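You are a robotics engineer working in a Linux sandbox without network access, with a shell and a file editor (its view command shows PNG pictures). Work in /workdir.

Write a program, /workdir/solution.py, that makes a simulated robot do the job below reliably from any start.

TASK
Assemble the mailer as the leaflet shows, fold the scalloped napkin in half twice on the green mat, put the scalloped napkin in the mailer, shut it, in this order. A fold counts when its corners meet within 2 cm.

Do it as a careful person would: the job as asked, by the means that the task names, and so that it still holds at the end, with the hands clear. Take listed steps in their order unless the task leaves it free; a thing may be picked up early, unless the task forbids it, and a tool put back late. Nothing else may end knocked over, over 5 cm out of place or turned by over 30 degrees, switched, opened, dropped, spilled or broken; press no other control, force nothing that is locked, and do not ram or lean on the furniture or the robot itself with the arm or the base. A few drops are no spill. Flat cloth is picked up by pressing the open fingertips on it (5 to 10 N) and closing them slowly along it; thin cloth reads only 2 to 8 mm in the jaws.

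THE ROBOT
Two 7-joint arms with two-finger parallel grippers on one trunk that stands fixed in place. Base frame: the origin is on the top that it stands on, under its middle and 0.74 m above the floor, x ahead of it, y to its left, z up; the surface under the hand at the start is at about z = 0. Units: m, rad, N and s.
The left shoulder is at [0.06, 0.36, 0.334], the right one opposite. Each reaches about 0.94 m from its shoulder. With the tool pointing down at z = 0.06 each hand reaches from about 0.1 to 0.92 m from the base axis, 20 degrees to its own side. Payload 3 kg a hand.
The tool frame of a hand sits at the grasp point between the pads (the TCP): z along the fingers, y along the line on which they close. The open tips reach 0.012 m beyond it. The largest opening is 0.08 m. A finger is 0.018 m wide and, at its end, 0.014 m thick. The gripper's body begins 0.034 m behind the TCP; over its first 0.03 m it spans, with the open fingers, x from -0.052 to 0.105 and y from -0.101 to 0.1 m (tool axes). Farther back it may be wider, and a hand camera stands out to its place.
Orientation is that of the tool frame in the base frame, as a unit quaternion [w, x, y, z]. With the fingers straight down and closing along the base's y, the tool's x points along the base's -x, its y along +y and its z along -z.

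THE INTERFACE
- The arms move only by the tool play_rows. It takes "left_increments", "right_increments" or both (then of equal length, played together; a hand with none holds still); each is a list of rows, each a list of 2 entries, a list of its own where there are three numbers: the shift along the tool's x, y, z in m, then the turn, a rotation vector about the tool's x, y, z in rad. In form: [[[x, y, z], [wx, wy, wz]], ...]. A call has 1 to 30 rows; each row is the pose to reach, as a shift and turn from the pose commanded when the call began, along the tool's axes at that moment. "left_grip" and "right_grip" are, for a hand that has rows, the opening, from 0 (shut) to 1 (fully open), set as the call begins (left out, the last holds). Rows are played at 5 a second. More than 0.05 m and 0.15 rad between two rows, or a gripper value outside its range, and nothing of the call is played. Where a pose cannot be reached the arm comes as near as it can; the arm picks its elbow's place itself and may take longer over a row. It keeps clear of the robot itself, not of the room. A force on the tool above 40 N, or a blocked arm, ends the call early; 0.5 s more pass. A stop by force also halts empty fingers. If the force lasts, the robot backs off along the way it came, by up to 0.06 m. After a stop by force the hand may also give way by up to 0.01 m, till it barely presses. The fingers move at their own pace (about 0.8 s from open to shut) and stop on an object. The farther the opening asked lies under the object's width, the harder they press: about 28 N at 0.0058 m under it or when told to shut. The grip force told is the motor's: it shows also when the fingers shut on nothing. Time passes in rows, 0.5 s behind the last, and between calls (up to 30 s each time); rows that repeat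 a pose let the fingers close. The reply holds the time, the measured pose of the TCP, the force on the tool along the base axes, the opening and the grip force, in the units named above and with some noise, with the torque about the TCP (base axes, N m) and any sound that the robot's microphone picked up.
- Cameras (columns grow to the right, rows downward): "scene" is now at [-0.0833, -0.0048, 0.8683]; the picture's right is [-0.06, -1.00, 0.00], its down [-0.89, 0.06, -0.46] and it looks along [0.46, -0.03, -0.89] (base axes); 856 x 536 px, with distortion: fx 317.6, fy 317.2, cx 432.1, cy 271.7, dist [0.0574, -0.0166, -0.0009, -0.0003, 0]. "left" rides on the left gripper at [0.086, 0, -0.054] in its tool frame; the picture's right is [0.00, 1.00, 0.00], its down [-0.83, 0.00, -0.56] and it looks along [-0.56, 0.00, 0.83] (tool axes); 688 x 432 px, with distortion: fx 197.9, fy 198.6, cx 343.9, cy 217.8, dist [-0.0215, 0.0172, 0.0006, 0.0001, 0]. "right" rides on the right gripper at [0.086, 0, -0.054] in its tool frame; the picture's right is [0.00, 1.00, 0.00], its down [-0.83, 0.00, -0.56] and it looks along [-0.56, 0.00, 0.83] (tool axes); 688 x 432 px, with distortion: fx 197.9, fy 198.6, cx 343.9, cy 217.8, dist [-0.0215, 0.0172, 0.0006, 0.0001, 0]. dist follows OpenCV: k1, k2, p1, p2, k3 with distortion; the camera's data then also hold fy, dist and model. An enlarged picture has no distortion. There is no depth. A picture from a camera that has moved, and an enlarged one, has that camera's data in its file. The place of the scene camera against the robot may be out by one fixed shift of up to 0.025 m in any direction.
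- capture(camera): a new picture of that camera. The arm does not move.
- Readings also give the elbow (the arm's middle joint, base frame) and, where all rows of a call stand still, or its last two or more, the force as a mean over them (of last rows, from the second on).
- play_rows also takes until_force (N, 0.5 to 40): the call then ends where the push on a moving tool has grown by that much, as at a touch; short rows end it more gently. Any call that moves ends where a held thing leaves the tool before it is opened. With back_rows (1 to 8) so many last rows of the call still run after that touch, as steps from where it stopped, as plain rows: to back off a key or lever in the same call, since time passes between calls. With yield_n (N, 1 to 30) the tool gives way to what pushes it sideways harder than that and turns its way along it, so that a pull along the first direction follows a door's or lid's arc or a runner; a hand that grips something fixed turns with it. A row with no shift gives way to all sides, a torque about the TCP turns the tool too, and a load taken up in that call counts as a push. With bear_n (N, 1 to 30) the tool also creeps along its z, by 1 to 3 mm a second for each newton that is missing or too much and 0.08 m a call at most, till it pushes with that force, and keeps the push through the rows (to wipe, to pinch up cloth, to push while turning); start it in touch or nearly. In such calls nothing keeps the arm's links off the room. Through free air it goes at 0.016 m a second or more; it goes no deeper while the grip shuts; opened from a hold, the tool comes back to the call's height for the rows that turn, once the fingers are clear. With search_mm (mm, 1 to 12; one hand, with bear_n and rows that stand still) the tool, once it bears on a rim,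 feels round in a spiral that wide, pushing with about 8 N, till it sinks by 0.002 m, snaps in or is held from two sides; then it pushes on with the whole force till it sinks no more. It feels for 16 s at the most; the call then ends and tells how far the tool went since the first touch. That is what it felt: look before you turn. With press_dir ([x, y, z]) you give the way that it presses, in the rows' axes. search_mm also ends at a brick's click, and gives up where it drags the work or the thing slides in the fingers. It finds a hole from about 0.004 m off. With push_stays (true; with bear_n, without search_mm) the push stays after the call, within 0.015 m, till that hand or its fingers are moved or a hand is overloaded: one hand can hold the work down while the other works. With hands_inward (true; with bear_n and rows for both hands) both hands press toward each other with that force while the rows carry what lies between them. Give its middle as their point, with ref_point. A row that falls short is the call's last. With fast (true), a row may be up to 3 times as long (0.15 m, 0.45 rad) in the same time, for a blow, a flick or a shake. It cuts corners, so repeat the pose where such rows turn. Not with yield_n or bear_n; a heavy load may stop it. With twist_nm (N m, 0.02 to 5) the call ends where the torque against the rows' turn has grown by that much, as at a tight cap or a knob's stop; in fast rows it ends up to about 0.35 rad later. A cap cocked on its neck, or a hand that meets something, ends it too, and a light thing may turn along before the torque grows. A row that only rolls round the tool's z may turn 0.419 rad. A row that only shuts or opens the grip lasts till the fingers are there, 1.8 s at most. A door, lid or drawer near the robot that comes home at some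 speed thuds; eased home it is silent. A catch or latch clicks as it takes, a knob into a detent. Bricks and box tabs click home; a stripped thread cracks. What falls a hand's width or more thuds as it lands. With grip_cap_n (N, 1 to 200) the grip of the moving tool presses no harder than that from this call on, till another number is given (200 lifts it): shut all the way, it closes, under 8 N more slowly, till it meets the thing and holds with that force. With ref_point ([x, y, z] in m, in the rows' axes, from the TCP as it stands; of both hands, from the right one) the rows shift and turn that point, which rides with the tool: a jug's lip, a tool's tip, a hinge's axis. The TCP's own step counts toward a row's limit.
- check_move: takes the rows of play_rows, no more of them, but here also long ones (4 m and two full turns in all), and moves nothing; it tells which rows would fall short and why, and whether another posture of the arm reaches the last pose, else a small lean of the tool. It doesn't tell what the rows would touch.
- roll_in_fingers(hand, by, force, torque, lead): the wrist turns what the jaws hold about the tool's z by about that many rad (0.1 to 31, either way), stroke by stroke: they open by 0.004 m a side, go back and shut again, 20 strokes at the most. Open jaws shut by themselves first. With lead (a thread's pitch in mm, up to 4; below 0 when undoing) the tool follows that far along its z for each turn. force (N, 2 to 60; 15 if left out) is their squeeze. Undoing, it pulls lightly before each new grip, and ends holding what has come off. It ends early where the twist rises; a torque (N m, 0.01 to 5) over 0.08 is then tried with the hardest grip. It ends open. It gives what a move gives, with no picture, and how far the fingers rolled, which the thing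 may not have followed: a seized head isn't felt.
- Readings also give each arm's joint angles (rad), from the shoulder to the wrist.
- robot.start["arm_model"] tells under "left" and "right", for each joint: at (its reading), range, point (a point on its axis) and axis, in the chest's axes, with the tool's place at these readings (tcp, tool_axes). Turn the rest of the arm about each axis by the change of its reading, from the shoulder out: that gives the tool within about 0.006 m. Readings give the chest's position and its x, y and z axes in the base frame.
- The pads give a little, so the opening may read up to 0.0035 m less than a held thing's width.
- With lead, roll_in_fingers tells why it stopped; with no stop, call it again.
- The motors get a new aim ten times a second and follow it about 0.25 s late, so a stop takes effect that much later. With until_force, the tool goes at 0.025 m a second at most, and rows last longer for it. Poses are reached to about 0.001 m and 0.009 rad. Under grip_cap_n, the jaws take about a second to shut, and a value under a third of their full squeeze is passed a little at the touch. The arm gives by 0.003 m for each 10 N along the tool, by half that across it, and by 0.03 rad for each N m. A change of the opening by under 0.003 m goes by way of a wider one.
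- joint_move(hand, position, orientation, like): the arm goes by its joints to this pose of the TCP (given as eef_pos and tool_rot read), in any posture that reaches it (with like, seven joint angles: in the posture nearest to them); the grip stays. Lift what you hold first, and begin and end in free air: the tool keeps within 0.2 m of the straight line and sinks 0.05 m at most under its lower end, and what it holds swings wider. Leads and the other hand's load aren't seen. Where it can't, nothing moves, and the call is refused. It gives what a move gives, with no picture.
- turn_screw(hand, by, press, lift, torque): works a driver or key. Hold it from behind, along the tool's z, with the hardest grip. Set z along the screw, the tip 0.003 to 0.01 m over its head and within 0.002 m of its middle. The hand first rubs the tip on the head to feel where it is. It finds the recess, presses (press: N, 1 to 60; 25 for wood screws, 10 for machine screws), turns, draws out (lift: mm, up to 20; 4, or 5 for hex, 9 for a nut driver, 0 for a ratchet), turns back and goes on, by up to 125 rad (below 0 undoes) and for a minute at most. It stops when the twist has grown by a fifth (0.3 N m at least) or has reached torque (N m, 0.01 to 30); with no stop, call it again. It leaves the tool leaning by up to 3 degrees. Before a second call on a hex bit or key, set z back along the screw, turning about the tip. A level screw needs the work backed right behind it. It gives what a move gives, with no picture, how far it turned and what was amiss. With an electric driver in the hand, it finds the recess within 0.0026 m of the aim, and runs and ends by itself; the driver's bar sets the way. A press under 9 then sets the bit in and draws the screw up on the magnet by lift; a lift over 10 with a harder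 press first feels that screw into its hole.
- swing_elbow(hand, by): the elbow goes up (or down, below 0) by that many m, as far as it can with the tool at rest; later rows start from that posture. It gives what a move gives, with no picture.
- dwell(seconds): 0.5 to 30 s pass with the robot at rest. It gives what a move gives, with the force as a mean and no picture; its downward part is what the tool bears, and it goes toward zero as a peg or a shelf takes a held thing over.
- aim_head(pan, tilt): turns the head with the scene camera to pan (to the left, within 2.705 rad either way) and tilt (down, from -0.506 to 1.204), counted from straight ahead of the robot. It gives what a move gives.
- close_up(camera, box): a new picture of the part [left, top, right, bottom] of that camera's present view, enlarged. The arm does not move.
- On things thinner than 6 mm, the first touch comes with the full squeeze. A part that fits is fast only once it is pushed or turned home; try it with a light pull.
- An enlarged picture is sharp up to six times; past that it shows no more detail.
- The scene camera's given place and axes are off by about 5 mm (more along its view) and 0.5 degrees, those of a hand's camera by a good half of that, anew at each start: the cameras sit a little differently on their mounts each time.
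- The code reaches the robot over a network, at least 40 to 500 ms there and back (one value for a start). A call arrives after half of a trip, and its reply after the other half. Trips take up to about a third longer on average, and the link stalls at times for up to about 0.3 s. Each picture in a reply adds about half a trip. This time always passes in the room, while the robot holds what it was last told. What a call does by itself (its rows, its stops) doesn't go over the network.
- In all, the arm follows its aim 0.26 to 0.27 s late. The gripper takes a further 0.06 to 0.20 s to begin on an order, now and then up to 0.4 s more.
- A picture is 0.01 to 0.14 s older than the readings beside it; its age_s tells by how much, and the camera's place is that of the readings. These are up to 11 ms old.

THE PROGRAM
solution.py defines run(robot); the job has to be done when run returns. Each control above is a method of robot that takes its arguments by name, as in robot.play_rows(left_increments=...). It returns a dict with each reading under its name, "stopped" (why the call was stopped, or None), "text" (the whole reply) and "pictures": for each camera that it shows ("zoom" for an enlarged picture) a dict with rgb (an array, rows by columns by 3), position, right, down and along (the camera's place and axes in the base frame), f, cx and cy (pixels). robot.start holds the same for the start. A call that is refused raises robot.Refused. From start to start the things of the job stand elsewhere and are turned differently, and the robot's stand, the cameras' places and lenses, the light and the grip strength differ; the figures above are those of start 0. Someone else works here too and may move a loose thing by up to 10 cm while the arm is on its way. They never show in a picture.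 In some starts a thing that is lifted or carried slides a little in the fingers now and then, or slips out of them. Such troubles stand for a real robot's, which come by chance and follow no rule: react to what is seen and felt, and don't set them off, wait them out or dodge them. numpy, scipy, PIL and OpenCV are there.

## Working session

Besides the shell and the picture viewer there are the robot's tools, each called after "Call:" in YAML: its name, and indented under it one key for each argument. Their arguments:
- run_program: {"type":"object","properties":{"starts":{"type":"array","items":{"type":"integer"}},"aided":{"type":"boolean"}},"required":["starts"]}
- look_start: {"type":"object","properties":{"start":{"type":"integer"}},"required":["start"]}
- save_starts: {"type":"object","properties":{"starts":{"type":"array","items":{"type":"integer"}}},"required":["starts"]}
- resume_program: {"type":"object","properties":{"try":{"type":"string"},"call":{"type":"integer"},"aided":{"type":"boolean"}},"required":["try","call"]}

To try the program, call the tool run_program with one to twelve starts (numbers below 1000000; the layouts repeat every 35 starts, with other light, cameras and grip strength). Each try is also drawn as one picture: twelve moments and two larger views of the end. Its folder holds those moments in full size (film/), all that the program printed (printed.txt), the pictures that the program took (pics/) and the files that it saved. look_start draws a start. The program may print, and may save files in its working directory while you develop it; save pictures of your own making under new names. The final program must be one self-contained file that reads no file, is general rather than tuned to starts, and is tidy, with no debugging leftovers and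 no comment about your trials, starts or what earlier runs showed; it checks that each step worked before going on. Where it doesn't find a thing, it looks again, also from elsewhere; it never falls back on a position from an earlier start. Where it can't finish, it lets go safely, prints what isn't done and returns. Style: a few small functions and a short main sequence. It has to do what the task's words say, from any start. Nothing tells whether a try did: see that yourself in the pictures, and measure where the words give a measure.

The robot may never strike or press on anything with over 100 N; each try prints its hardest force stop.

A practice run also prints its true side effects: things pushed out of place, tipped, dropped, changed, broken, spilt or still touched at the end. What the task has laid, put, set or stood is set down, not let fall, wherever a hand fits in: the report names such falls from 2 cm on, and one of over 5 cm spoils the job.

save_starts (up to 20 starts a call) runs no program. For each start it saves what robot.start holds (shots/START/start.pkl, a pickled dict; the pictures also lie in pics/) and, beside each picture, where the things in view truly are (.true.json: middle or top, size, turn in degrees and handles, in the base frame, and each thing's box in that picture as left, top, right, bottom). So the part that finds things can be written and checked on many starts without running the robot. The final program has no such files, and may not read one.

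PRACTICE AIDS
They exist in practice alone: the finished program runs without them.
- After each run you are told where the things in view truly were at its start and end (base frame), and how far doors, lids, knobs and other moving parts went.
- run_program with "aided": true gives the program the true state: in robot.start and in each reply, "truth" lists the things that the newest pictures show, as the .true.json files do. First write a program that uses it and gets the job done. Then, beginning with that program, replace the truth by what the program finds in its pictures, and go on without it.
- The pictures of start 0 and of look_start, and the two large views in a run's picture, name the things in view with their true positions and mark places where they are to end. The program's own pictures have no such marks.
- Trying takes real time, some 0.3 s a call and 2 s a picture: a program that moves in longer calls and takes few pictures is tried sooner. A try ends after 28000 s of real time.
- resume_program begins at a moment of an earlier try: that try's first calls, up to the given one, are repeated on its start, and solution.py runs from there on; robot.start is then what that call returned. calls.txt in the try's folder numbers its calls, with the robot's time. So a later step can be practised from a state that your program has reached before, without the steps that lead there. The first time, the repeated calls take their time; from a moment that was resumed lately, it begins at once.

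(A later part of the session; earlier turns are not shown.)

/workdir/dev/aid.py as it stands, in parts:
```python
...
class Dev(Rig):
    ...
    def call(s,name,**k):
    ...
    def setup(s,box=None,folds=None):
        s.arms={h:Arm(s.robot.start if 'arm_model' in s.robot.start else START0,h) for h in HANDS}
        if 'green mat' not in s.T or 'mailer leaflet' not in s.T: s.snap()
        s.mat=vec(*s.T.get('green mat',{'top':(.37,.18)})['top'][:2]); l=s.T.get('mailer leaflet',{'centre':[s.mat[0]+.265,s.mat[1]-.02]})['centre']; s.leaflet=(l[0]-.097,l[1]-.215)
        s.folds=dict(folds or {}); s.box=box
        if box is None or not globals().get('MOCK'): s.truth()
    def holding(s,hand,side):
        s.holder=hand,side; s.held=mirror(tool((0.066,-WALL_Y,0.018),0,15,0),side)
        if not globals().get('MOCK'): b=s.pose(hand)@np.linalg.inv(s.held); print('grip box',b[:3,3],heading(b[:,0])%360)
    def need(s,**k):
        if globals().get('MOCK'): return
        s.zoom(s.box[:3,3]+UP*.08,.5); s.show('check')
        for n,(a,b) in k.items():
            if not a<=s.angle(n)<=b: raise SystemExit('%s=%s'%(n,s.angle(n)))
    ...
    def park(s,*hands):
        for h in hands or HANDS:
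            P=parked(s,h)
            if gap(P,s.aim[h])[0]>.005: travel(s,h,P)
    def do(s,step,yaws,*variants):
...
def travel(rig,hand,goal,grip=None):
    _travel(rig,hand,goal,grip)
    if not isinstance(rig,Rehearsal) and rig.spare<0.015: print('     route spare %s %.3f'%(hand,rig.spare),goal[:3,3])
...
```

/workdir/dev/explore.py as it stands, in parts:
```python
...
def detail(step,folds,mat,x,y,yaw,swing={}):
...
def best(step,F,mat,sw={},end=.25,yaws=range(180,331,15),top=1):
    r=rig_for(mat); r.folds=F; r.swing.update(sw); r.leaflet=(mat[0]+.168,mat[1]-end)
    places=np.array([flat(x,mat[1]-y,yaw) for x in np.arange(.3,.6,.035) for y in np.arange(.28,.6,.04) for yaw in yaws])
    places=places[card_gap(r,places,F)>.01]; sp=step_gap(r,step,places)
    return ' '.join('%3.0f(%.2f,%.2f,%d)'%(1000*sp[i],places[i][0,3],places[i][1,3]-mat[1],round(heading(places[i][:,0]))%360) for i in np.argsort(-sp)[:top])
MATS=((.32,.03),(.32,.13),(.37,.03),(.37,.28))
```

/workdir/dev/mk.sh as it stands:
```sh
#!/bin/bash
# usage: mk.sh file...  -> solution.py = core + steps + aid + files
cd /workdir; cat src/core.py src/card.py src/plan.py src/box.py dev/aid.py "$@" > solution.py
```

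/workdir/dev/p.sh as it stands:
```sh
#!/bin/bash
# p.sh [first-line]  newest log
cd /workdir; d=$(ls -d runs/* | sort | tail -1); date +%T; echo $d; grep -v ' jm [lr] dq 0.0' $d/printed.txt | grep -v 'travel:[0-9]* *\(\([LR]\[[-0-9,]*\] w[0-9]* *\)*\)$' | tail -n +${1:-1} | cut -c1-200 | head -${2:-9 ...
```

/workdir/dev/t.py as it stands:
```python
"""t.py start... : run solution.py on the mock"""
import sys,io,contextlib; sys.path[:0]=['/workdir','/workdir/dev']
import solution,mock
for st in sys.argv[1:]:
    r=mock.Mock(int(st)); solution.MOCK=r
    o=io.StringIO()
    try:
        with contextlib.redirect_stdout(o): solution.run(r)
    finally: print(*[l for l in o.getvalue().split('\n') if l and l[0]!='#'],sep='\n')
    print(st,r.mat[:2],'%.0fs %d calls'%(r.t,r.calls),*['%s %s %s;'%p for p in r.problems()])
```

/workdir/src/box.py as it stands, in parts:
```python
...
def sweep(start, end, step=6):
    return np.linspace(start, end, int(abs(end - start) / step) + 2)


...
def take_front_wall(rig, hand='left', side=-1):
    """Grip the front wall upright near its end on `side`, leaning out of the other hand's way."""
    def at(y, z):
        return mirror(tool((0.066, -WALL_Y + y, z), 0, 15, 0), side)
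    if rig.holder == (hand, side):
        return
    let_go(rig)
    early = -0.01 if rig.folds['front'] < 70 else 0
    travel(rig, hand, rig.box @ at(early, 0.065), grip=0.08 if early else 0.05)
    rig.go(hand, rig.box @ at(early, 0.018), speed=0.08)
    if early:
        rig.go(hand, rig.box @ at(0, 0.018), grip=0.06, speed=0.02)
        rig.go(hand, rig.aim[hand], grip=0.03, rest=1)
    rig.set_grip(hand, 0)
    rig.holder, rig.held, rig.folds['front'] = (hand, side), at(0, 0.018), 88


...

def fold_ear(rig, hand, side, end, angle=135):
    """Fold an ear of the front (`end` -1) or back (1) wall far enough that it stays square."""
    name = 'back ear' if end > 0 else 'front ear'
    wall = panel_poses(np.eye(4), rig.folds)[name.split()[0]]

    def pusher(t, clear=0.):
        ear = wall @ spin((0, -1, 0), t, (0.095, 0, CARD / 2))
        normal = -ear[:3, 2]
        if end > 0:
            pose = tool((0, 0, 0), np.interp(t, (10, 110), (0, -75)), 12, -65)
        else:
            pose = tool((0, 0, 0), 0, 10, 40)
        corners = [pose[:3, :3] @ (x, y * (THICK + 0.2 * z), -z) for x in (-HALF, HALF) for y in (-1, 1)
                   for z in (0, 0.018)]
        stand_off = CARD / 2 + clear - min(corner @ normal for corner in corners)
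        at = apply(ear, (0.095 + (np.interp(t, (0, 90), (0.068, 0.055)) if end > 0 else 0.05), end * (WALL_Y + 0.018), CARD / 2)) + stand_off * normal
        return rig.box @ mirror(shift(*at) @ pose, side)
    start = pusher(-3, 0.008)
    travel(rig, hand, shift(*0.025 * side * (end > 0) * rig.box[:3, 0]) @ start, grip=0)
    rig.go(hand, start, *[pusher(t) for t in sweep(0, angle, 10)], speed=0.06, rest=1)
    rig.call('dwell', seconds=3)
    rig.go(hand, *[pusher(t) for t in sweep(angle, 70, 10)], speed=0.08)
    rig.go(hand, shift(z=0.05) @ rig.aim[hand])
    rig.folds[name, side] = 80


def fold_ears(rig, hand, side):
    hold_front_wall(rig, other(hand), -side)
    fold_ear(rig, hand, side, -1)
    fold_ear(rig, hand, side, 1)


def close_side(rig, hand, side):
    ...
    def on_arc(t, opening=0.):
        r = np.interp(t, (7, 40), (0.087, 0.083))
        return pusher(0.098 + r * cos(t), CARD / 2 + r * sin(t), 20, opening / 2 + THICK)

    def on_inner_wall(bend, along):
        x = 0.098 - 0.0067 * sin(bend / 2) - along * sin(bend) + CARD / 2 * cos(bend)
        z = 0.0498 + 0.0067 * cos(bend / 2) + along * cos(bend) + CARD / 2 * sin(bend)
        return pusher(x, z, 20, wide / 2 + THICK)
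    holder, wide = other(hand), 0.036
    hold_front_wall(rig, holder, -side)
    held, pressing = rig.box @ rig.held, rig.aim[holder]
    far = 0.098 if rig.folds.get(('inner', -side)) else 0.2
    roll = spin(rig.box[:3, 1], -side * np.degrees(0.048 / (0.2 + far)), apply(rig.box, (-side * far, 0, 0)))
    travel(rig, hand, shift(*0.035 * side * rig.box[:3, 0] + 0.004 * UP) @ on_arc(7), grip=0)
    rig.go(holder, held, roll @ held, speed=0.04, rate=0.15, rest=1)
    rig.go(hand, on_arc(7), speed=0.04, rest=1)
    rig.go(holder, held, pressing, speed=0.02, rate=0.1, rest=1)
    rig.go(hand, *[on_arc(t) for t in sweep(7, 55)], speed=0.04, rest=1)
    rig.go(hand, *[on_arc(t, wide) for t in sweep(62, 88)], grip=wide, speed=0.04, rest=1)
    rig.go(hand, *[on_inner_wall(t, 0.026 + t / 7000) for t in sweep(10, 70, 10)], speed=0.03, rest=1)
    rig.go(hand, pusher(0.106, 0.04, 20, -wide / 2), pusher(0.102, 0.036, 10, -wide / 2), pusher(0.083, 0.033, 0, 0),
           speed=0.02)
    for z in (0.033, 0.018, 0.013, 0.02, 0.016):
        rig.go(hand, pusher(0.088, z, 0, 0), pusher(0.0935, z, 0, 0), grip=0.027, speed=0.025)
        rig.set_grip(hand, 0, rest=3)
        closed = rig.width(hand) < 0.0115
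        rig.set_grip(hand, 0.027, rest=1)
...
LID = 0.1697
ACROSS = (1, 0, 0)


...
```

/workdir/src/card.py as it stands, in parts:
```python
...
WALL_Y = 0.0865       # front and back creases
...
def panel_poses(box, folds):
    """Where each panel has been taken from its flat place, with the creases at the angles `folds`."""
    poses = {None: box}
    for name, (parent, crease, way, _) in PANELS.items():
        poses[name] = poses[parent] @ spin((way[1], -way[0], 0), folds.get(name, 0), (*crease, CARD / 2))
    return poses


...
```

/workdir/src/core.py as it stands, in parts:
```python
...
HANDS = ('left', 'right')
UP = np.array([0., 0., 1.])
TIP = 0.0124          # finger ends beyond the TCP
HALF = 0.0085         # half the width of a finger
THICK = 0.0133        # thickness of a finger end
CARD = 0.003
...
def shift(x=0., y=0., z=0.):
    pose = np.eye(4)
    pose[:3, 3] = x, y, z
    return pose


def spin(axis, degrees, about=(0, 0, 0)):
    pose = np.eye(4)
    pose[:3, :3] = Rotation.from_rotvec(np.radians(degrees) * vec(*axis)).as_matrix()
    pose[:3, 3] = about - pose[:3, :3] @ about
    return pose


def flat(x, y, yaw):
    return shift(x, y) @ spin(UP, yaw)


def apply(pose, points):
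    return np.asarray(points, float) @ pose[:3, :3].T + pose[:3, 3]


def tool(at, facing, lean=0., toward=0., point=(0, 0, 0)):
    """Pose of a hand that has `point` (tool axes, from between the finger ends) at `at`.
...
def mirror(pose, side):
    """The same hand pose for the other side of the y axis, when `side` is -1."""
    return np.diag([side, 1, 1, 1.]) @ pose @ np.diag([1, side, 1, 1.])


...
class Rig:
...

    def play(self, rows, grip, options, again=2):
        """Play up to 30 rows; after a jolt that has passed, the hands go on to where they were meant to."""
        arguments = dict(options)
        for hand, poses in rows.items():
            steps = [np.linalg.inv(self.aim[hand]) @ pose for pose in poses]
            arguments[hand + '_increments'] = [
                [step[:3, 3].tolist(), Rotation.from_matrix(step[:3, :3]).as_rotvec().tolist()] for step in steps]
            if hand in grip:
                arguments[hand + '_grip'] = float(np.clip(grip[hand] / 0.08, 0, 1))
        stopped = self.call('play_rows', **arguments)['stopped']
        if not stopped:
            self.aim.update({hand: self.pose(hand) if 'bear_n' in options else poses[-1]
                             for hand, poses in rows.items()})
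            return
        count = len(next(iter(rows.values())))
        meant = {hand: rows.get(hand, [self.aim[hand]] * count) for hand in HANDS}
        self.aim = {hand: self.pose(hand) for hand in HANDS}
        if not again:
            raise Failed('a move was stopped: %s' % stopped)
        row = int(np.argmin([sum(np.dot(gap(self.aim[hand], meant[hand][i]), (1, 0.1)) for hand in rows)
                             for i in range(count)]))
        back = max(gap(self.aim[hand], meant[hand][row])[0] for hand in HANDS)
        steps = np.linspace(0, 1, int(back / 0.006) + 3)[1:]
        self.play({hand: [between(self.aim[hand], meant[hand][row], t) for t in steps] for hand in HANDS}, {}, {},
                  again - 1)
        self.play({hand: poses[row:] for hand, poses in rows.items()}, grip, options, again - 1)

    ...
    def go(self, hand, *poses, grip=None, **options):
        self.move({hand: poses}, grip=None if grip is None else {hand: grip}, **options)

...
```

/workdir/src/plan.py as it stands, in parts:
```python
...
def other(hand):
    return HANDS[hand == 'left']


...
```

Call:
resume_program:
  try: "042_start12"
  call: 195
  aided: true

```text
start 12: the program crashed; ended at 545 s after 34 calls; force stops 3, the hardest at 46 N; side effects: post box front is still touched; post box right roll is still touched; post box right inner is still touched; picture: runs/043_start12/film.png
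truly, at the start (base frame, m): mailer middle [0.408, -0.252, 0.002], turned 174.0 degrees; scalloped napkin middle [0.366, 0.179, 0.003], its own corners [[0.237, 0.301, 0.004], [0.243, 0.056, 0.004], [0.49, 0.061, 0.004], [0.484, 0.305, 0.004]], 100% lying open; green mat top [0.37, 0.18, 0.003], turned -90.0 degrees; mailer inside top [0.408, -0.256, 0.003], turned 174.0 degrees; mailer leaflet middle [0.639, 0.206, 0.133], turned -88.0 degrees; mailer left outer wall middle [0.53, -0.265, 0.002], turned to 0.0 degrees (shut 90.0, open 0.0); mailer back wall middle [0.396, -0.362, 0.002], turned to -0.0 degrees (shut 90.0, open 0.0); mailer left wall top middle [0.557, -0.269, 0.002], turned to 0.0 degrees (shut 90.0, open 0.0); mailer front wall middle [0.421, -0.142, 0.002], turned to 0.0 degrees (shut 90.0, open 0.0); mailer left back ear middle [0.529, -0.375, 0.002], turned to 0.0 degrees (shut 90.0, open 0.0); mailer left inner wall middle [0.584, -0.271, 0.002], turned to 0.0 degrees (shut 90.0, open 0.0); mailer left front ear middle [0.553, -0.158, 0.002], turned to -0.0 degrees (shut 90.0, open 0.0); mailer right outer wall middle [0.287, -0.238, 0.002], turned to 0.0 degrees (shut 90.0, open 0.0); mailer right wall top middle [0.259, -0.235, 0.002], turned to 0.0 degrees (shut 90.0, open 0.0); mailer right back ear middle [0.263, -0.346, 0.002], turned to 0.0 degrees (shut 90.0, open 0.0); mailer right front ear middle [0.287, -0.128, 0.002], turned to -0.0 degrees (shut 90.0, open 0.0)
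truly, at the end (base frame, m): mailer middle [0.493, -0.201, 0.002], turned -80.0 degrees; scalloped napkin middle [0.366, 0.179, 0.003], its own corners [[0.237, 0.301, 0.004], [0.243, 0.056, 0.004], [0.49, 0.061, 0.004], [0.484, 0.305, 0.004]], 100% lying open; green mat top [0.37, 0.18, 0.003], turned -90.0 degrees; mailer inside top [0.497, -0.2, 0.003], turned -80.0 degrees; mailer right front ear middle [0.464, -0.304, 0.025], turned to 88.3 degrees (shut 90.0, open 0.0); mailer left front ear middle [0.429, -0.116, 0.025], turned to 89.7 degrees (shut 90.0, open 0.0); mailer right inner wall middle [0.509, -0.285, 0.05], turned to 9.5 degrees (shut 90.0, open 0.0); mailer right wall top middle [0.514, -0.312, 0.047], turned to 97.5 degrees (shut 90.0, open 0.0); mailer right outer wall middle [0.513, -0.307, 0.024], turned to 68.5 degrees (shut 90.0, open 0.0); mailer front wall middle [0.408, -0.217, 0.025], turned to 88.7 degrees (shut 90.0, open 0.0); mailer left inner wall middle [0.477, -0.111, 0.027], turned to 98.0 degrees (shut 90.0, open 0.0); mailer left outer wall middle [0.476, -0.104, 0.026], turned to 89.5 degrees (shut 90.0, open 0.0); mailer left wall top middle [0.476, -0.108, 0.05], turned to 81.0 degrees (shut 90.0, open 0.0); mailer right back ear middle [0.559, -0.287, 0.027], turned to 87.3 degrees (shut 90.0, open 0.0); mailer right lid wing middle [0.594, -0.289, 0.14], turned to -1.2 degrees (shut 90.0, open 0.0); mailer back wall middle [0.58, -0.185, 0.026], turned to 86.3 degrees (shut 90.0, open 0.0)
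truly, parts that move: mailer left outer wall turns from 90 (shut) to 0 (open) degrees: 0 at the start, 0 to 90.6 on the way, 89.5 at the end; mailer back wall turns from 90 (shut) to 0 (open) degrees: -0 at the start, -0 to 86.3 on the way, 86.3 at the end; mailer left wall top turns from 90 (shut) to 0 (open) degrees: 0 at the start, 0 to 99.4 on the way, 81 at the end; mailer front wall turns from 90 (shut) to 0 (open) degrees: 0 at the start, 0 to 89.3 on the way, 88.7 at the end; mailer left back ear turns from 90 (shut) to 0 (open) degrees: 0 at the start, 0 to 90.5 on the way, 89.6 at the end; mailer left inner wall turns from 90 (shut) to 0 (open) degrees: 0 at the start, 0 to 106.2 on the way, 98 at the end; mailer left front ear turns from 90 (shut) to 0 (open) degrees: -0 at the start, -0 to 90 on the way, 89.7 at the end; mailer right outer wall turns from 90 (shut) to 0 (open) degrees: 0 at the start, 0 to 74.1 on the way, 68.5 at the end
-1,1,3] w3 R[0,-3,10] w36
#34 545s close_sid:26 M=(493,-201,2,-80,0) ro=68 R[0,0,5] w36
     !! stopped in row 4 (right hand): the force on the tool passed its limit at 43 N (the readings are from after the stop); the commanded pose is now the measured one
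Traceback (most recent call last):
  File "solution.py", line 957, in run
    r.do(close_side,(230,310),('right',1)); r.need(rt=(70,100),ri=(80,110))
    ~~~~^^^^^^^^^^^^^^^^^^^^^^^^^^^^^^^^^^
  File "solution.py", line 942, in do
    way(s)
    ~~~^^^
  File "solution.py", line 932, in <lambda>
    ways=[functools.partial(lambda v,r:step(r,*v),v) for v in variants]
                                       ~~~~^^^^^^
  File "solution.py", line 755, in close_side
    rig.go(hand, pusher(0.106, 0.04, 20, -wide / 2), pusher(0.102, 0.036, 10, -wide / 2), pusher(0.083, 0.033, 0, 0),
    ~~~~~~^^^^^^^^^^^^^^^^^^^^^^^^^^^^^^^^^^^^^^^^^^^^^^^^^^^^^^^^^^^^^^^^^^^^^^^^^^^^^^^^^^^^^^^^^^^^^^^^^^^^^^^^^^^
  File "solution.py", line 174, in go
    self.move({hand: poses}, grip=None if grip is None else {hand: grip}, **options)
    ~~~~~~~~~^^^^^^^^^^^^^^^^^^^^^^^^^^^^^^^^^^^^^^^^^^^^^^^^^^^^^^^^^^^^^^^^^^^^^^^
  File "solution.py", line 134, in move
    self.play({hand: poses[first:first + 30] for hand, poses in rows.items()}, grip or {}, options)
    ~~~~~~~~~^^^^^^^^^^^^^^^^^^^^^^^^^^^^^^^^^^^^^^^^^^^^^^^^^^^^^^^^^^^^^^^^^^^^^^^^^^^^^^^^^^^^^^
  File "solution.py", line 160, in play
    self.play({hand: [between(self.aim[hand], meant[hand][row], t) for t in steps] for hand in HANDS}, {}, {},
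    ~~~~~~~~~^^^^^^^^^^^^^^^^^^^^^^^^^^^^^^^^^^^^^^^^^^^^^^^^^^^^^^^^^^^^^^^^^^^^^^^^^^^^^^^^^^^^^^^^^^^^^^^^^
  File "solution.py", line 162, in play
    self.play({hand: poses[row:] for hand, poses in rows.items()}, grip, options, again - 1)
    ~~~~~~~~~^^^^^^^^^^^^^^^^^^^^^^^^^^^^^^^^^^^^^^^^^^^^^^^^^^^^^^^^^^^^^^^^^^^^^^^^^^^^^^^
  File "solution.py", line 155, in play
    raise Failed('a move was stopped: %s' % stopped)
<run_path>.Failed: a move was stopped: stopped in row 4 (right hand): the force on the tool passed its limit at 43 N (the readings are from after the stop); the commanded pose is now the measured one
```

```bash
cd /workdir; dev/p.sh 1 130
```

```text
16:46:17
runs/043_start12
grip box [ 0.5528 -0.2915  0.0016] 279.97763086635376
#2 473s press_sid:3 M=(554,-294,2,-80,0) F=89 lfe=90 rfe=79 lbe=90 rbe=74 lo=90 lt=79 li=100 R[1,-1,11] w3
#3 474s press_sid:4 M=(553,-294,2,-80,0) R[2,-1,11] w3
#4 477s press_sid:4 lt=81 li=98 L[-4,3,14] w29 R[2,-1,11] w3
     !! heard: click, click
#5 479s press_sid:5 R[1,-2,11] w3
#6 479s check
== close_side ('right', 1) spare [-0.0357  0.036 ] ('right', 1) [([0.49, -0.2], 280)]
#8 485s travel:10 B=85 R[0,-1,12] w3
#9 489s slide_box:2 M=(492,-204,2,-80,0) R[2,-3,15] w2
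#10 490s let_go:3 M=(491,-203,2,-80,0) R[1,-4,16] w3
#11 493s release:1 F=85 R[1,0,0] w30
#12 494s release:2 lid=8
#19 510s take_fron:9
#20 512s take_fron:13 M=(492,-203,2,-80,0) F=89 L[0,0,1] w3
#21 513s hold_fron:2 L[0,1,10] w3
#22 516s travel:7 M=(492,-204,2,-80,0) L[0,1,7] w3 R[0,-1,0] w0
#25 522s close_sid:20 M=(491,-202,17,-80,9)
#26 524s close_sid:21 M=(490,-197,12,-80,6) ro=6 rt=6 ri=5 L[-2,8,-2] w3 R[2,-7,1] w0
#27 527s close_sid:22 M=(492,-203,2,-80,0) ro=18 rt=12 ri=10 L[-2,3,8] w3 R[1,-3,-1] w0
#28 531s close_sid:23 M=(493,-203,5,-80,2) rfe=81 ro=25 rt=47 ri=13 L[-2,5,9] w3 R[3,-4,-3] w0
#29 533s close_sid:24 M=(494,-204,11,-80,6) rbe=76 ro=28 rt=94 ri=10 L[-4,7,14] w3 R[1,-5,-4] w35
#30 536s close_sid:25 M=(493,-204,2,-80,1) rfe=89 rbe=88 ro=74 rt=80 ri=6 L[2,-1,7] w3 R[-1,-2,2] w36
#31 539s close_sid:26 M=(494,-202,2,-80,0) ro=70 rt=97 ri=9 L[-2,3,5] w3 R[0,0,2] w36
     !! stopped in row 9 (right hand): the force on the tool passed its limit at 46 N (the readings are from after the stop); the commanded pose is now the measured one
#32 541s close_sid:26 M=(494,-202,2,-79,0) R[0,-1,4] w36
     !! stopped in row 4 (right hand): the force on the tool passed its limit at 44 N (the readings are from after the stop); the commanded pose is now the measured one
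#33 543s close_sid:26 L[-1,1,3] w3 R[0,-3,10] w36
#34 545s close_sid:26 M=(493,-201,2,-80,0) ro=68 R[0,0,5] w36
     !! stopped in row 4 (right hand): the force on the tool passed its limit at 43 N (the readings are from after the stop); the commanded pose is now the measured one
Traceback (most recent call last):
  File "solution.py", line 957, in run
    r.do(close_side,(230,310),('right',1)); r.need(rt=(70,100),ri=(80,110))
    ~~~~^^^^^^^^^^^^^^^^^^^^^^^^^^^^^^^^^^
  File "solution.py", line 942, in do
    way(s)
    ~~~^^^
  File "solution.py", line 932, in <lambda>
    ways=[functools.partial(lambda v,r:step(r,*v),v) for v in variants]
                                       ~~~~^^^^^^
  File "solution.py", line 755, in close_side
    rig.go(hand, pusher(0.106, 0.04, 20, -wide / 2), pusher(0.102, 0.036, 10, -wide / 2), pusher(0.083, 0.033, 0, 0),
    ~~~~~~^^^^^^^^^^^^^^^^^^^^^^^^^^^^^^^^^^^^^^^^^^^^^^^^^^^^^^^^^^^^^^^^^^^^^^^^^^^^^^^^^^^^^^^^^^^^^^^^^^^^^^^^^^^
  File "solution.py", line 174, in go
    self.move({hand: poses}, grip=None if grip is None else {hand: grip}, **options)
    ~~~~~~~~~^^^^^^^^^^^^^^^^^^^^^^^^^^^^^^^^^^^^^^^^^^^^^^^^^^^^^^^^^^^^^^^^^^^^^^^
  File "solution.py", line 134, in move
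    self.play({hand: poses[first:first + 30] for hand, poses in rows.items()}, grip or {}, options)
    ~~~~~~~~~^^^^^^^^^^^^^^^^^^^^^^^^^^^^^^^^^^^^^^^^^^^^^^^^^^^^^^^^^^^^^^^^^^^^^^^^^^^^^^^^^^^^^^
  File "solution.py", line 160, in play
    self.play({hand: [between(self.aim[hand], meant[hand][row], t) for t in steps] for hand in HANDS}, {}, {},
    ~~~~~~~~~^^^^^^^^^^^^^^^^^^^^^^^^^^^^^^^^^^^^^^^^^^^^^^^^^^^^^^^^^^^^^^^^^^^^^^^^^^^^^^^^^^^^^^^^^^^^^^^^^
  File "solution.py", line 162, in play
    self.play({hand: poses[row:] for hand, poses in rows.items()}, grip, options, again - 1)
    ~~~~~~~~~^^^^^^^^^^^^^^^^^^^^^^^^^^^^^^^^^^^^^^^^^^^^^^^^^^^^^^^^^^^^^^^^^^^^^^^^^^^^^^^
  File "solution.py", line 155, in play
    raise Failed('a move was stopped: %s' % stopped)
<run_path>.Failed: a move was stopped: stopped in row 4 (right hand): the force on the tool passed its limit at 43 N (the readings are from after the stop); the commanded pose is now the measured one
```

```bash
cd /workdir
python - <<'E'
s=open('src/box.py').read()
a=s.index('def fold_ear('); b=s.index('def fold_ears(')
s=s[:a]+'''def fold_ear(rig, hand, side, end):
    """Fold an ear of the front (`end` -1) or back (1) wall far enough that it stays square."""
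    name = 'back ear' if end > 0 else 'front ear'
    wall = panel_poses(np.eye(4), rig.folds)[name.split()[0]]

    def pusher(t, clear=0.):
        ear = wall @ spin((0, -1, 0), t, (0.095, 0, CARD / 2))
        normal = -ear[:3, 2]
        if end > 0:
            pose, along = tool((0, 0, 0), np.interp(t, (10, 110, 150), (0, -75, -95)), 12, -65), 0.068
        else:
            pose, along = tool((0, 0, 0), 0, 10, 40), 0.05
        corners = [pose[:3, :3] @ (x, y * (THICK + 0.25 * z), -z) for x in (-HALF, HALF) for y in (-1, 1)
                   for z in (0, 0.018)]
        stand_off = CARD / 2 + clear - min(corner @ normal for corner in corners)
        at = apply(ear, (0.095 + np.interp(t, (0, 140), (along, 0.043)), end * (WALL_Y + 0.018), CARD / 2))
        return rig.box @ mirror(shift(*at + stand_off * normal) @ pose, side)
    first, last = rig.folds.get((name, side), 0), 161 if end > 0 else 157
    start = pusher(first - 3, 0.008)
    travel(rig, hand, shift(*0.025 * side * (end > 0) * rig.box[:3, 0]) @ start, grip=0)
    rig.go(hand, start, *[pusher(t) for t in sweep(first, last, 10)], speed=0.06, rest=1)
    rig.call('dwell', seconds=3)
    rig.go(hand, *[pusher(t) for t in sweep(last, 80, 10)], speed=0.08)
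    rig.go(hand, shift(*0.02 * side * (end > 0) * rig.box[:3, 0] + 0.05 * UP) @ rig.aim[hand])
    rig.folds[name, side] = 90


'''+s[b:]
s=s.replace("        return mirror(tool((0.066, -WALL_Y + y, z), 0, 15, 0), side)","        return shift(y=y) @ spin(ACROSS, 5, (0, -WALL_Y, 0)) @ mirror(tool((0.066, -WALL_Y, z), 0, 15, 0), side)")
s=s.replace("at(0, 0.018), 88","at(0, 0.018), 85").replace("ACROSS = (1, 0, 0)\n","")
s=s.replace("holder, wide = other(hand), 0.036","holder, wide = other(hand), 0.05")
s=s.replace('''    rig.go(hand, pusher(0.106, 0.04, 20, -wide / 2), pusher(0.102, 0.036, 10, -wide / 2), pusher(0.083, 0.033, 0, 0),
           speed=0.02)
''','''    rig.go(hand, pusher(0.119, 0.038, 20, -wide / 2), speed=0.02)
    rig.go(hand, pusher(0.102, 0.036, 10, -0.018), pusher(0.083, 0.033, 0, 0), grip=0.036, speed=0.02)
''')
s=s.replace("for t in sweep(62, 88)]","for t in sweep(66, 88)]").replace("for t in sweep(7, 55)]","for t in sweep(7, 52)]")
open('src/box.py','w').write(s)
s=open('src/core.py').read()
s=s.replace("UP = np.array([0., 0., 1.])\n","UP, ACROSS = np.array([0., 0., 1.]), np.array([1., 0., 0.])\n").replace("options, again=2)","options, again=1)").replace("{}, {},\n                  again - 1)","{}, {}, 0)").replace("grip, options, again - 1)","grip, options, 0)")
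open('src/core.py','w').write(s)
s=open('dev/aid.py').read()
s=s.replace("s.held=mirror(tool((0.066,-WALL_Y,0.018),0,15,0),side)","s.held=spin(ACROSS,5,(0,-WALL_Y,0))@mirror(tool((0.066,-WALL_Y,0.018),0,15,0),side)")
s+='''
def guarded(f):
    def g(robot):
        try: f(robot)
        except Failed as e: print('FAILED',e)
    return g
'''
open('dev/aid.py','w').write(s)
E
grep -n " 49[0-9]\.\| 50[0-9]\.\| 51[0-3]\." runs/043_start12/calls.txt
cat > dev/f5.py <<'E'
@guarded
def run(robot):
    F={'front':85,'back':85,'lid':8,('front ear',1):80,('back ear',1):75}; F.update({(n,-1):90 for n in('outer','top','inner','front ear','back ear')})
    r=Dev(robot); r.setup(flat(.491,-.203,280),F)
    r.do(fold_ears,(230,310),('right',1))
    r.do(close_side,(230,310),('right',1)); r.need(rt=(70,100),ri=(80,110))
    r.do(fold_wing,(240,320),('right',1,45),('right',1,38)); r.need(rw=(45,100))
    r.do(fold_wing,(110,200),('right',-1,45),('right',-1,38)); r.need(lw=(45,100))
    r.do(fold_tuck,(110,280),('right',1),('right',-1),('left',1)); r.need(tk=(45,100))
    r.do(shut_lid,(260,280),(55,1),(55,-1),(65,1))
    r.park(); r.need()
E
dev/mk.sh dev/f5.py; python dev/t.py 12
cat > /tmp/x.py <<'E'
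import sys; sys.path[:0]=['/workdir/dev','/workdir']
from explore import *
F={'front':50,'back':72,'lid':10}
for v in(('right',1),('left',-1)): print(v,*[best(lambda r:fold_ears(r,*v),F,m,yaws=range(210,331,15)) for m in MATS])
detail(lambda r:fold_ears(r,'right',1),F,(.32,.13),.47,-.45,240)
E
python /tmp/x.py
```

```text
205:205 490.2 s play_rows
206:206 492.9 s play_rows
207:207 494.5 s play_rows
208:208 497.1 s play_rows
209:209 500.6 s joint_move
210:210 501.9 s play_rows
211:211 504.1 s play_rows
212:212 506.7 s joint_move
213:213 507.9 s play_rows
214:214 509.5 s play_rows
215:215 512.0 s play_rows
216:216 513.3 s play_rows
== fold_ears ('right', 1) spare [0.0442] None []
== close_side ('right', 1) spare [0.0352] None []
== fold_wing ('right', 1, 38) spare [-0.0073  0.04  ] ('left', -1) [([0.49, -0.26], 280)]
== fold_wing ('right', -1, 45) spare [-0.0842  0.04  ] ('left', -1) [([0.4, -0.23], 150)]
== fold_tuck ('left', 1) spare [0.0834] None []
== shut_lid (65, 1) spare [-0.5357  0.04  ] ('left', -1) [([0.34, -0.11], 280)]
12 [0.37 0.18] 294s 130 calls travel:7 l reach -0.041; travel:10 l joint4 0.048; close_side:27 arms body/body 0.015; fold_wing:8 r joint5 0.02; fold_wing:8 r joint7 0.041; travel:7 l joint6 0.02; travel:7 l joint5 0.02; tuck_in:14 arms wrist/bulge 0.02; let_up:2 arms wrist/bulge 0.019;
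('right', 1)  26(0.47,-0.48,225)  24(0.44,-0.48,270)  30(0.44,-0.44,255)  49(0.44,-0.44,285)
('left', -1)  35(0.44,-0.36,315)  46(0.44,-0.40,315)  40(0.47,-0.40,315)  51(0.47,-0.40,315)
0 l tip[ -66 -102   65] miss 0 j6 1.02 lid body 120 room cam 63
1 l tip[-66 -98  18] miss 0 j2 0.95 lid body 109 room cam 46
2 r tip[ 143 -121   17] miss 0 j4 0.07 lid body 119 room cam 193 arms bulge/j6 60
3 r tip[146 -75  21] miss 0 j4 0.12 lid body 75 room cam 167 arms bulge/bulge 83
4 r tip[116 -46  23] miss 0 j4 0.20 lid body 43 room cam 179 arms wrist/bulge 73
5 r tip[ 75 -47  23] miss 0 j4 0.24 lid body 44 room body 204 arms wrist/bulge 37
6 r tip[115 -45  23] miss 0 j4 0.20 lid body 43 room cam 180 arms wrist/bulge 72
7 r tip[115 -45  73] miss 0 j4 0.12 lid body 49 room cam 180 arms bulge/bulge 83
8 r tip[186 128   7] miss 0 j4 0.47 lid wrist 22 room cam 46 arms body/bulge 144
9 r tip[163  86  21] miss 0 j4 0.35 lid body 12 room body 96 arms wrist/bulge 123
10 r tip[147  59  29] miss 0 j4 0.29 lid body 16 room body 111 arms wrist/bulge 98
11 r tip[120  44  34] miss 0 j4 0.29 lid body 23 room body 138 arms wrist/bulge 69
12 r tip[91 44 34] miss 0 j4 0.36 lid body 26 room body 161 arms body/body 45
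13 r tip[64 61 29] miss 0 j4 0.46 lid body 16 room body 140 arms wrist/bulge 38
14 r tip[97 43 35] miss 0 j4 0.38 lid body 26 room body 156 arms body/body 50
15 r tip[125  45  34] miss 0 j4 0.33 lid body 22 room body 133 arms body/body 76
16 r tip[145  45  84] miss 0 j4 0.21 lid body 38 room body 115 arms body/body 105
```

```bash
cd /workdir; ls; wc -l src/*.py dev/aid.py dev/f5.py
```

```text
dev
pics
runs
shots
solution.py
src
start0
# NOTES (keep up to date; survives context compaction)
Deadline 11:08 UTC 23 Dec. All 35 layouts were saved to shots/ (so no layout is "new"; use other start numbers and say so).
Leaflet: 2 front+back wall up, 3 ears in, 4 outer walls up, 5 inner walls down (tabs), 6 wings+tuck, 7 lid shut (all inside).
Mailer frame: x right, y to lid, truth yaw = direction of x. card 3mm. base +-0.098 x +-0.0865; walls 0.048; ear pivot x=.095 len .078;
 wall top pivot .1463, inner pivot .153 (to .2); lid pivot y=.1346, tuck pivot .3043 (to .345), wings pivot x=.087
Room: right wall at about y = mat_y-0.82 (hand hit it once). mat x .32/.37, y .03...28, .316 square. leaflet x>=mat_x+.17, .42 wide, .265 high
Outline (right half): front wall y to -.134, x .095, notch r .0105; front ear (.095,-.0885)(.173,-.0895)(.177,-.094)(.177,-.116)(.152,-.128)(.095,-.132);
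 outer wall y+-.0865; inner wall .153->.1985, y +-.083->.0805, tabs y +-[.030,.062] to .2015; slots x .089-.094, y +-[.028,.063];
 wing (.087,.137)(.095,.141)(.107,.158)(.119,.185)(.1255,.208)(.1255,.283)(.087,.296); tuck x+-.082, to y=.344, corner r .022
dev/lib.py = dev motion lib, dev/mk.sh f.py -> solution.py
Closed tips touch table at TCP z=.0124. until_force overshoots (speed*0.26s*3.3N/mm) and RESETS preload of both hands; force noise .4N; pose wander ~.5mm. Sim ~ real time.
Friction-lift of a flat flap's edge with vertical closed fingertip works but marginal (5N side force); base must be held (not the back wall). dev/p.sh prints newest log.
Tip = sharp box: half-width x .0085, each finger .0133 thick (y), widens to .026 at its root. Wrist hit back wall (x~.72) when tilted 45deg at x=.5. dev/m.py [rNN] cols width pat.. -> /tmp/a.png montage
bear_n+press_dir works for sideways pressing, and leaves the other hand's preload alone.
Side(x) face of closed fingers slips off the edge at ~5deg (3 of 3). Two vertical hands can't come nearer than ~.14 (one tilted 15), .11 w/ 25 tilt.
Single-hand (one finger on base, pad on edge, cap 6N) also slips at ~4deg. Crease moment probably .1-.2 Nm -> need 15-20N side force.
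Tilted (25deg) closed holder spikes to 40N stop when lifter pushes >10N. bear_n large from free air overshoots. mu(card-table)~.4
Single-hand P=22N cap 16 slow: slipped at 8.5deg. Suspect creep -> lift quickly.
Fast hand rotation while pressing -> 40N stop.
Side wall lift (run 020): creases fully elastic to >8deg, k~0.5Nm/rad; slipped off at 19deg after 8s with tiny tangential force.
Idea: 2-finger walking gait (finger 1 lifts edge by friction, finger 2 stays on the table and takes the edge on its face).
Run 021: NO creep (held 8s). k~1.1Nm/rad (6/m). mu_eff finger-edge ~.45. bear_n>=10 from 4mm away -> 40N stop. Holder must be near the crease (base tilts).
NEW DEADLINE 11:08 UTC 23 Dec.
Runs 022/023: finger 1 corner lift works (8deg, or 15mm with base tilting), but handover to finger 2 dropped the edge twice.
Run 024: gait WORKS when preload is kept (total stiffness only ~2.3N/mm since the blank gives with the holder) -> use 3mm preload.
Run 025 (dev/gait_ok.py): front wall to 92deg OK with gait. Yield ~0.27Nm (6N at edge) from 17deg. Springs back 92 -> 48 (no time dependence).
  312 src/box.py
   66 src/card.py
  181 src/core.py
  305 src/plan.py
   92 dev/aid.py
   11 dev/f5.py
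  967 total
```

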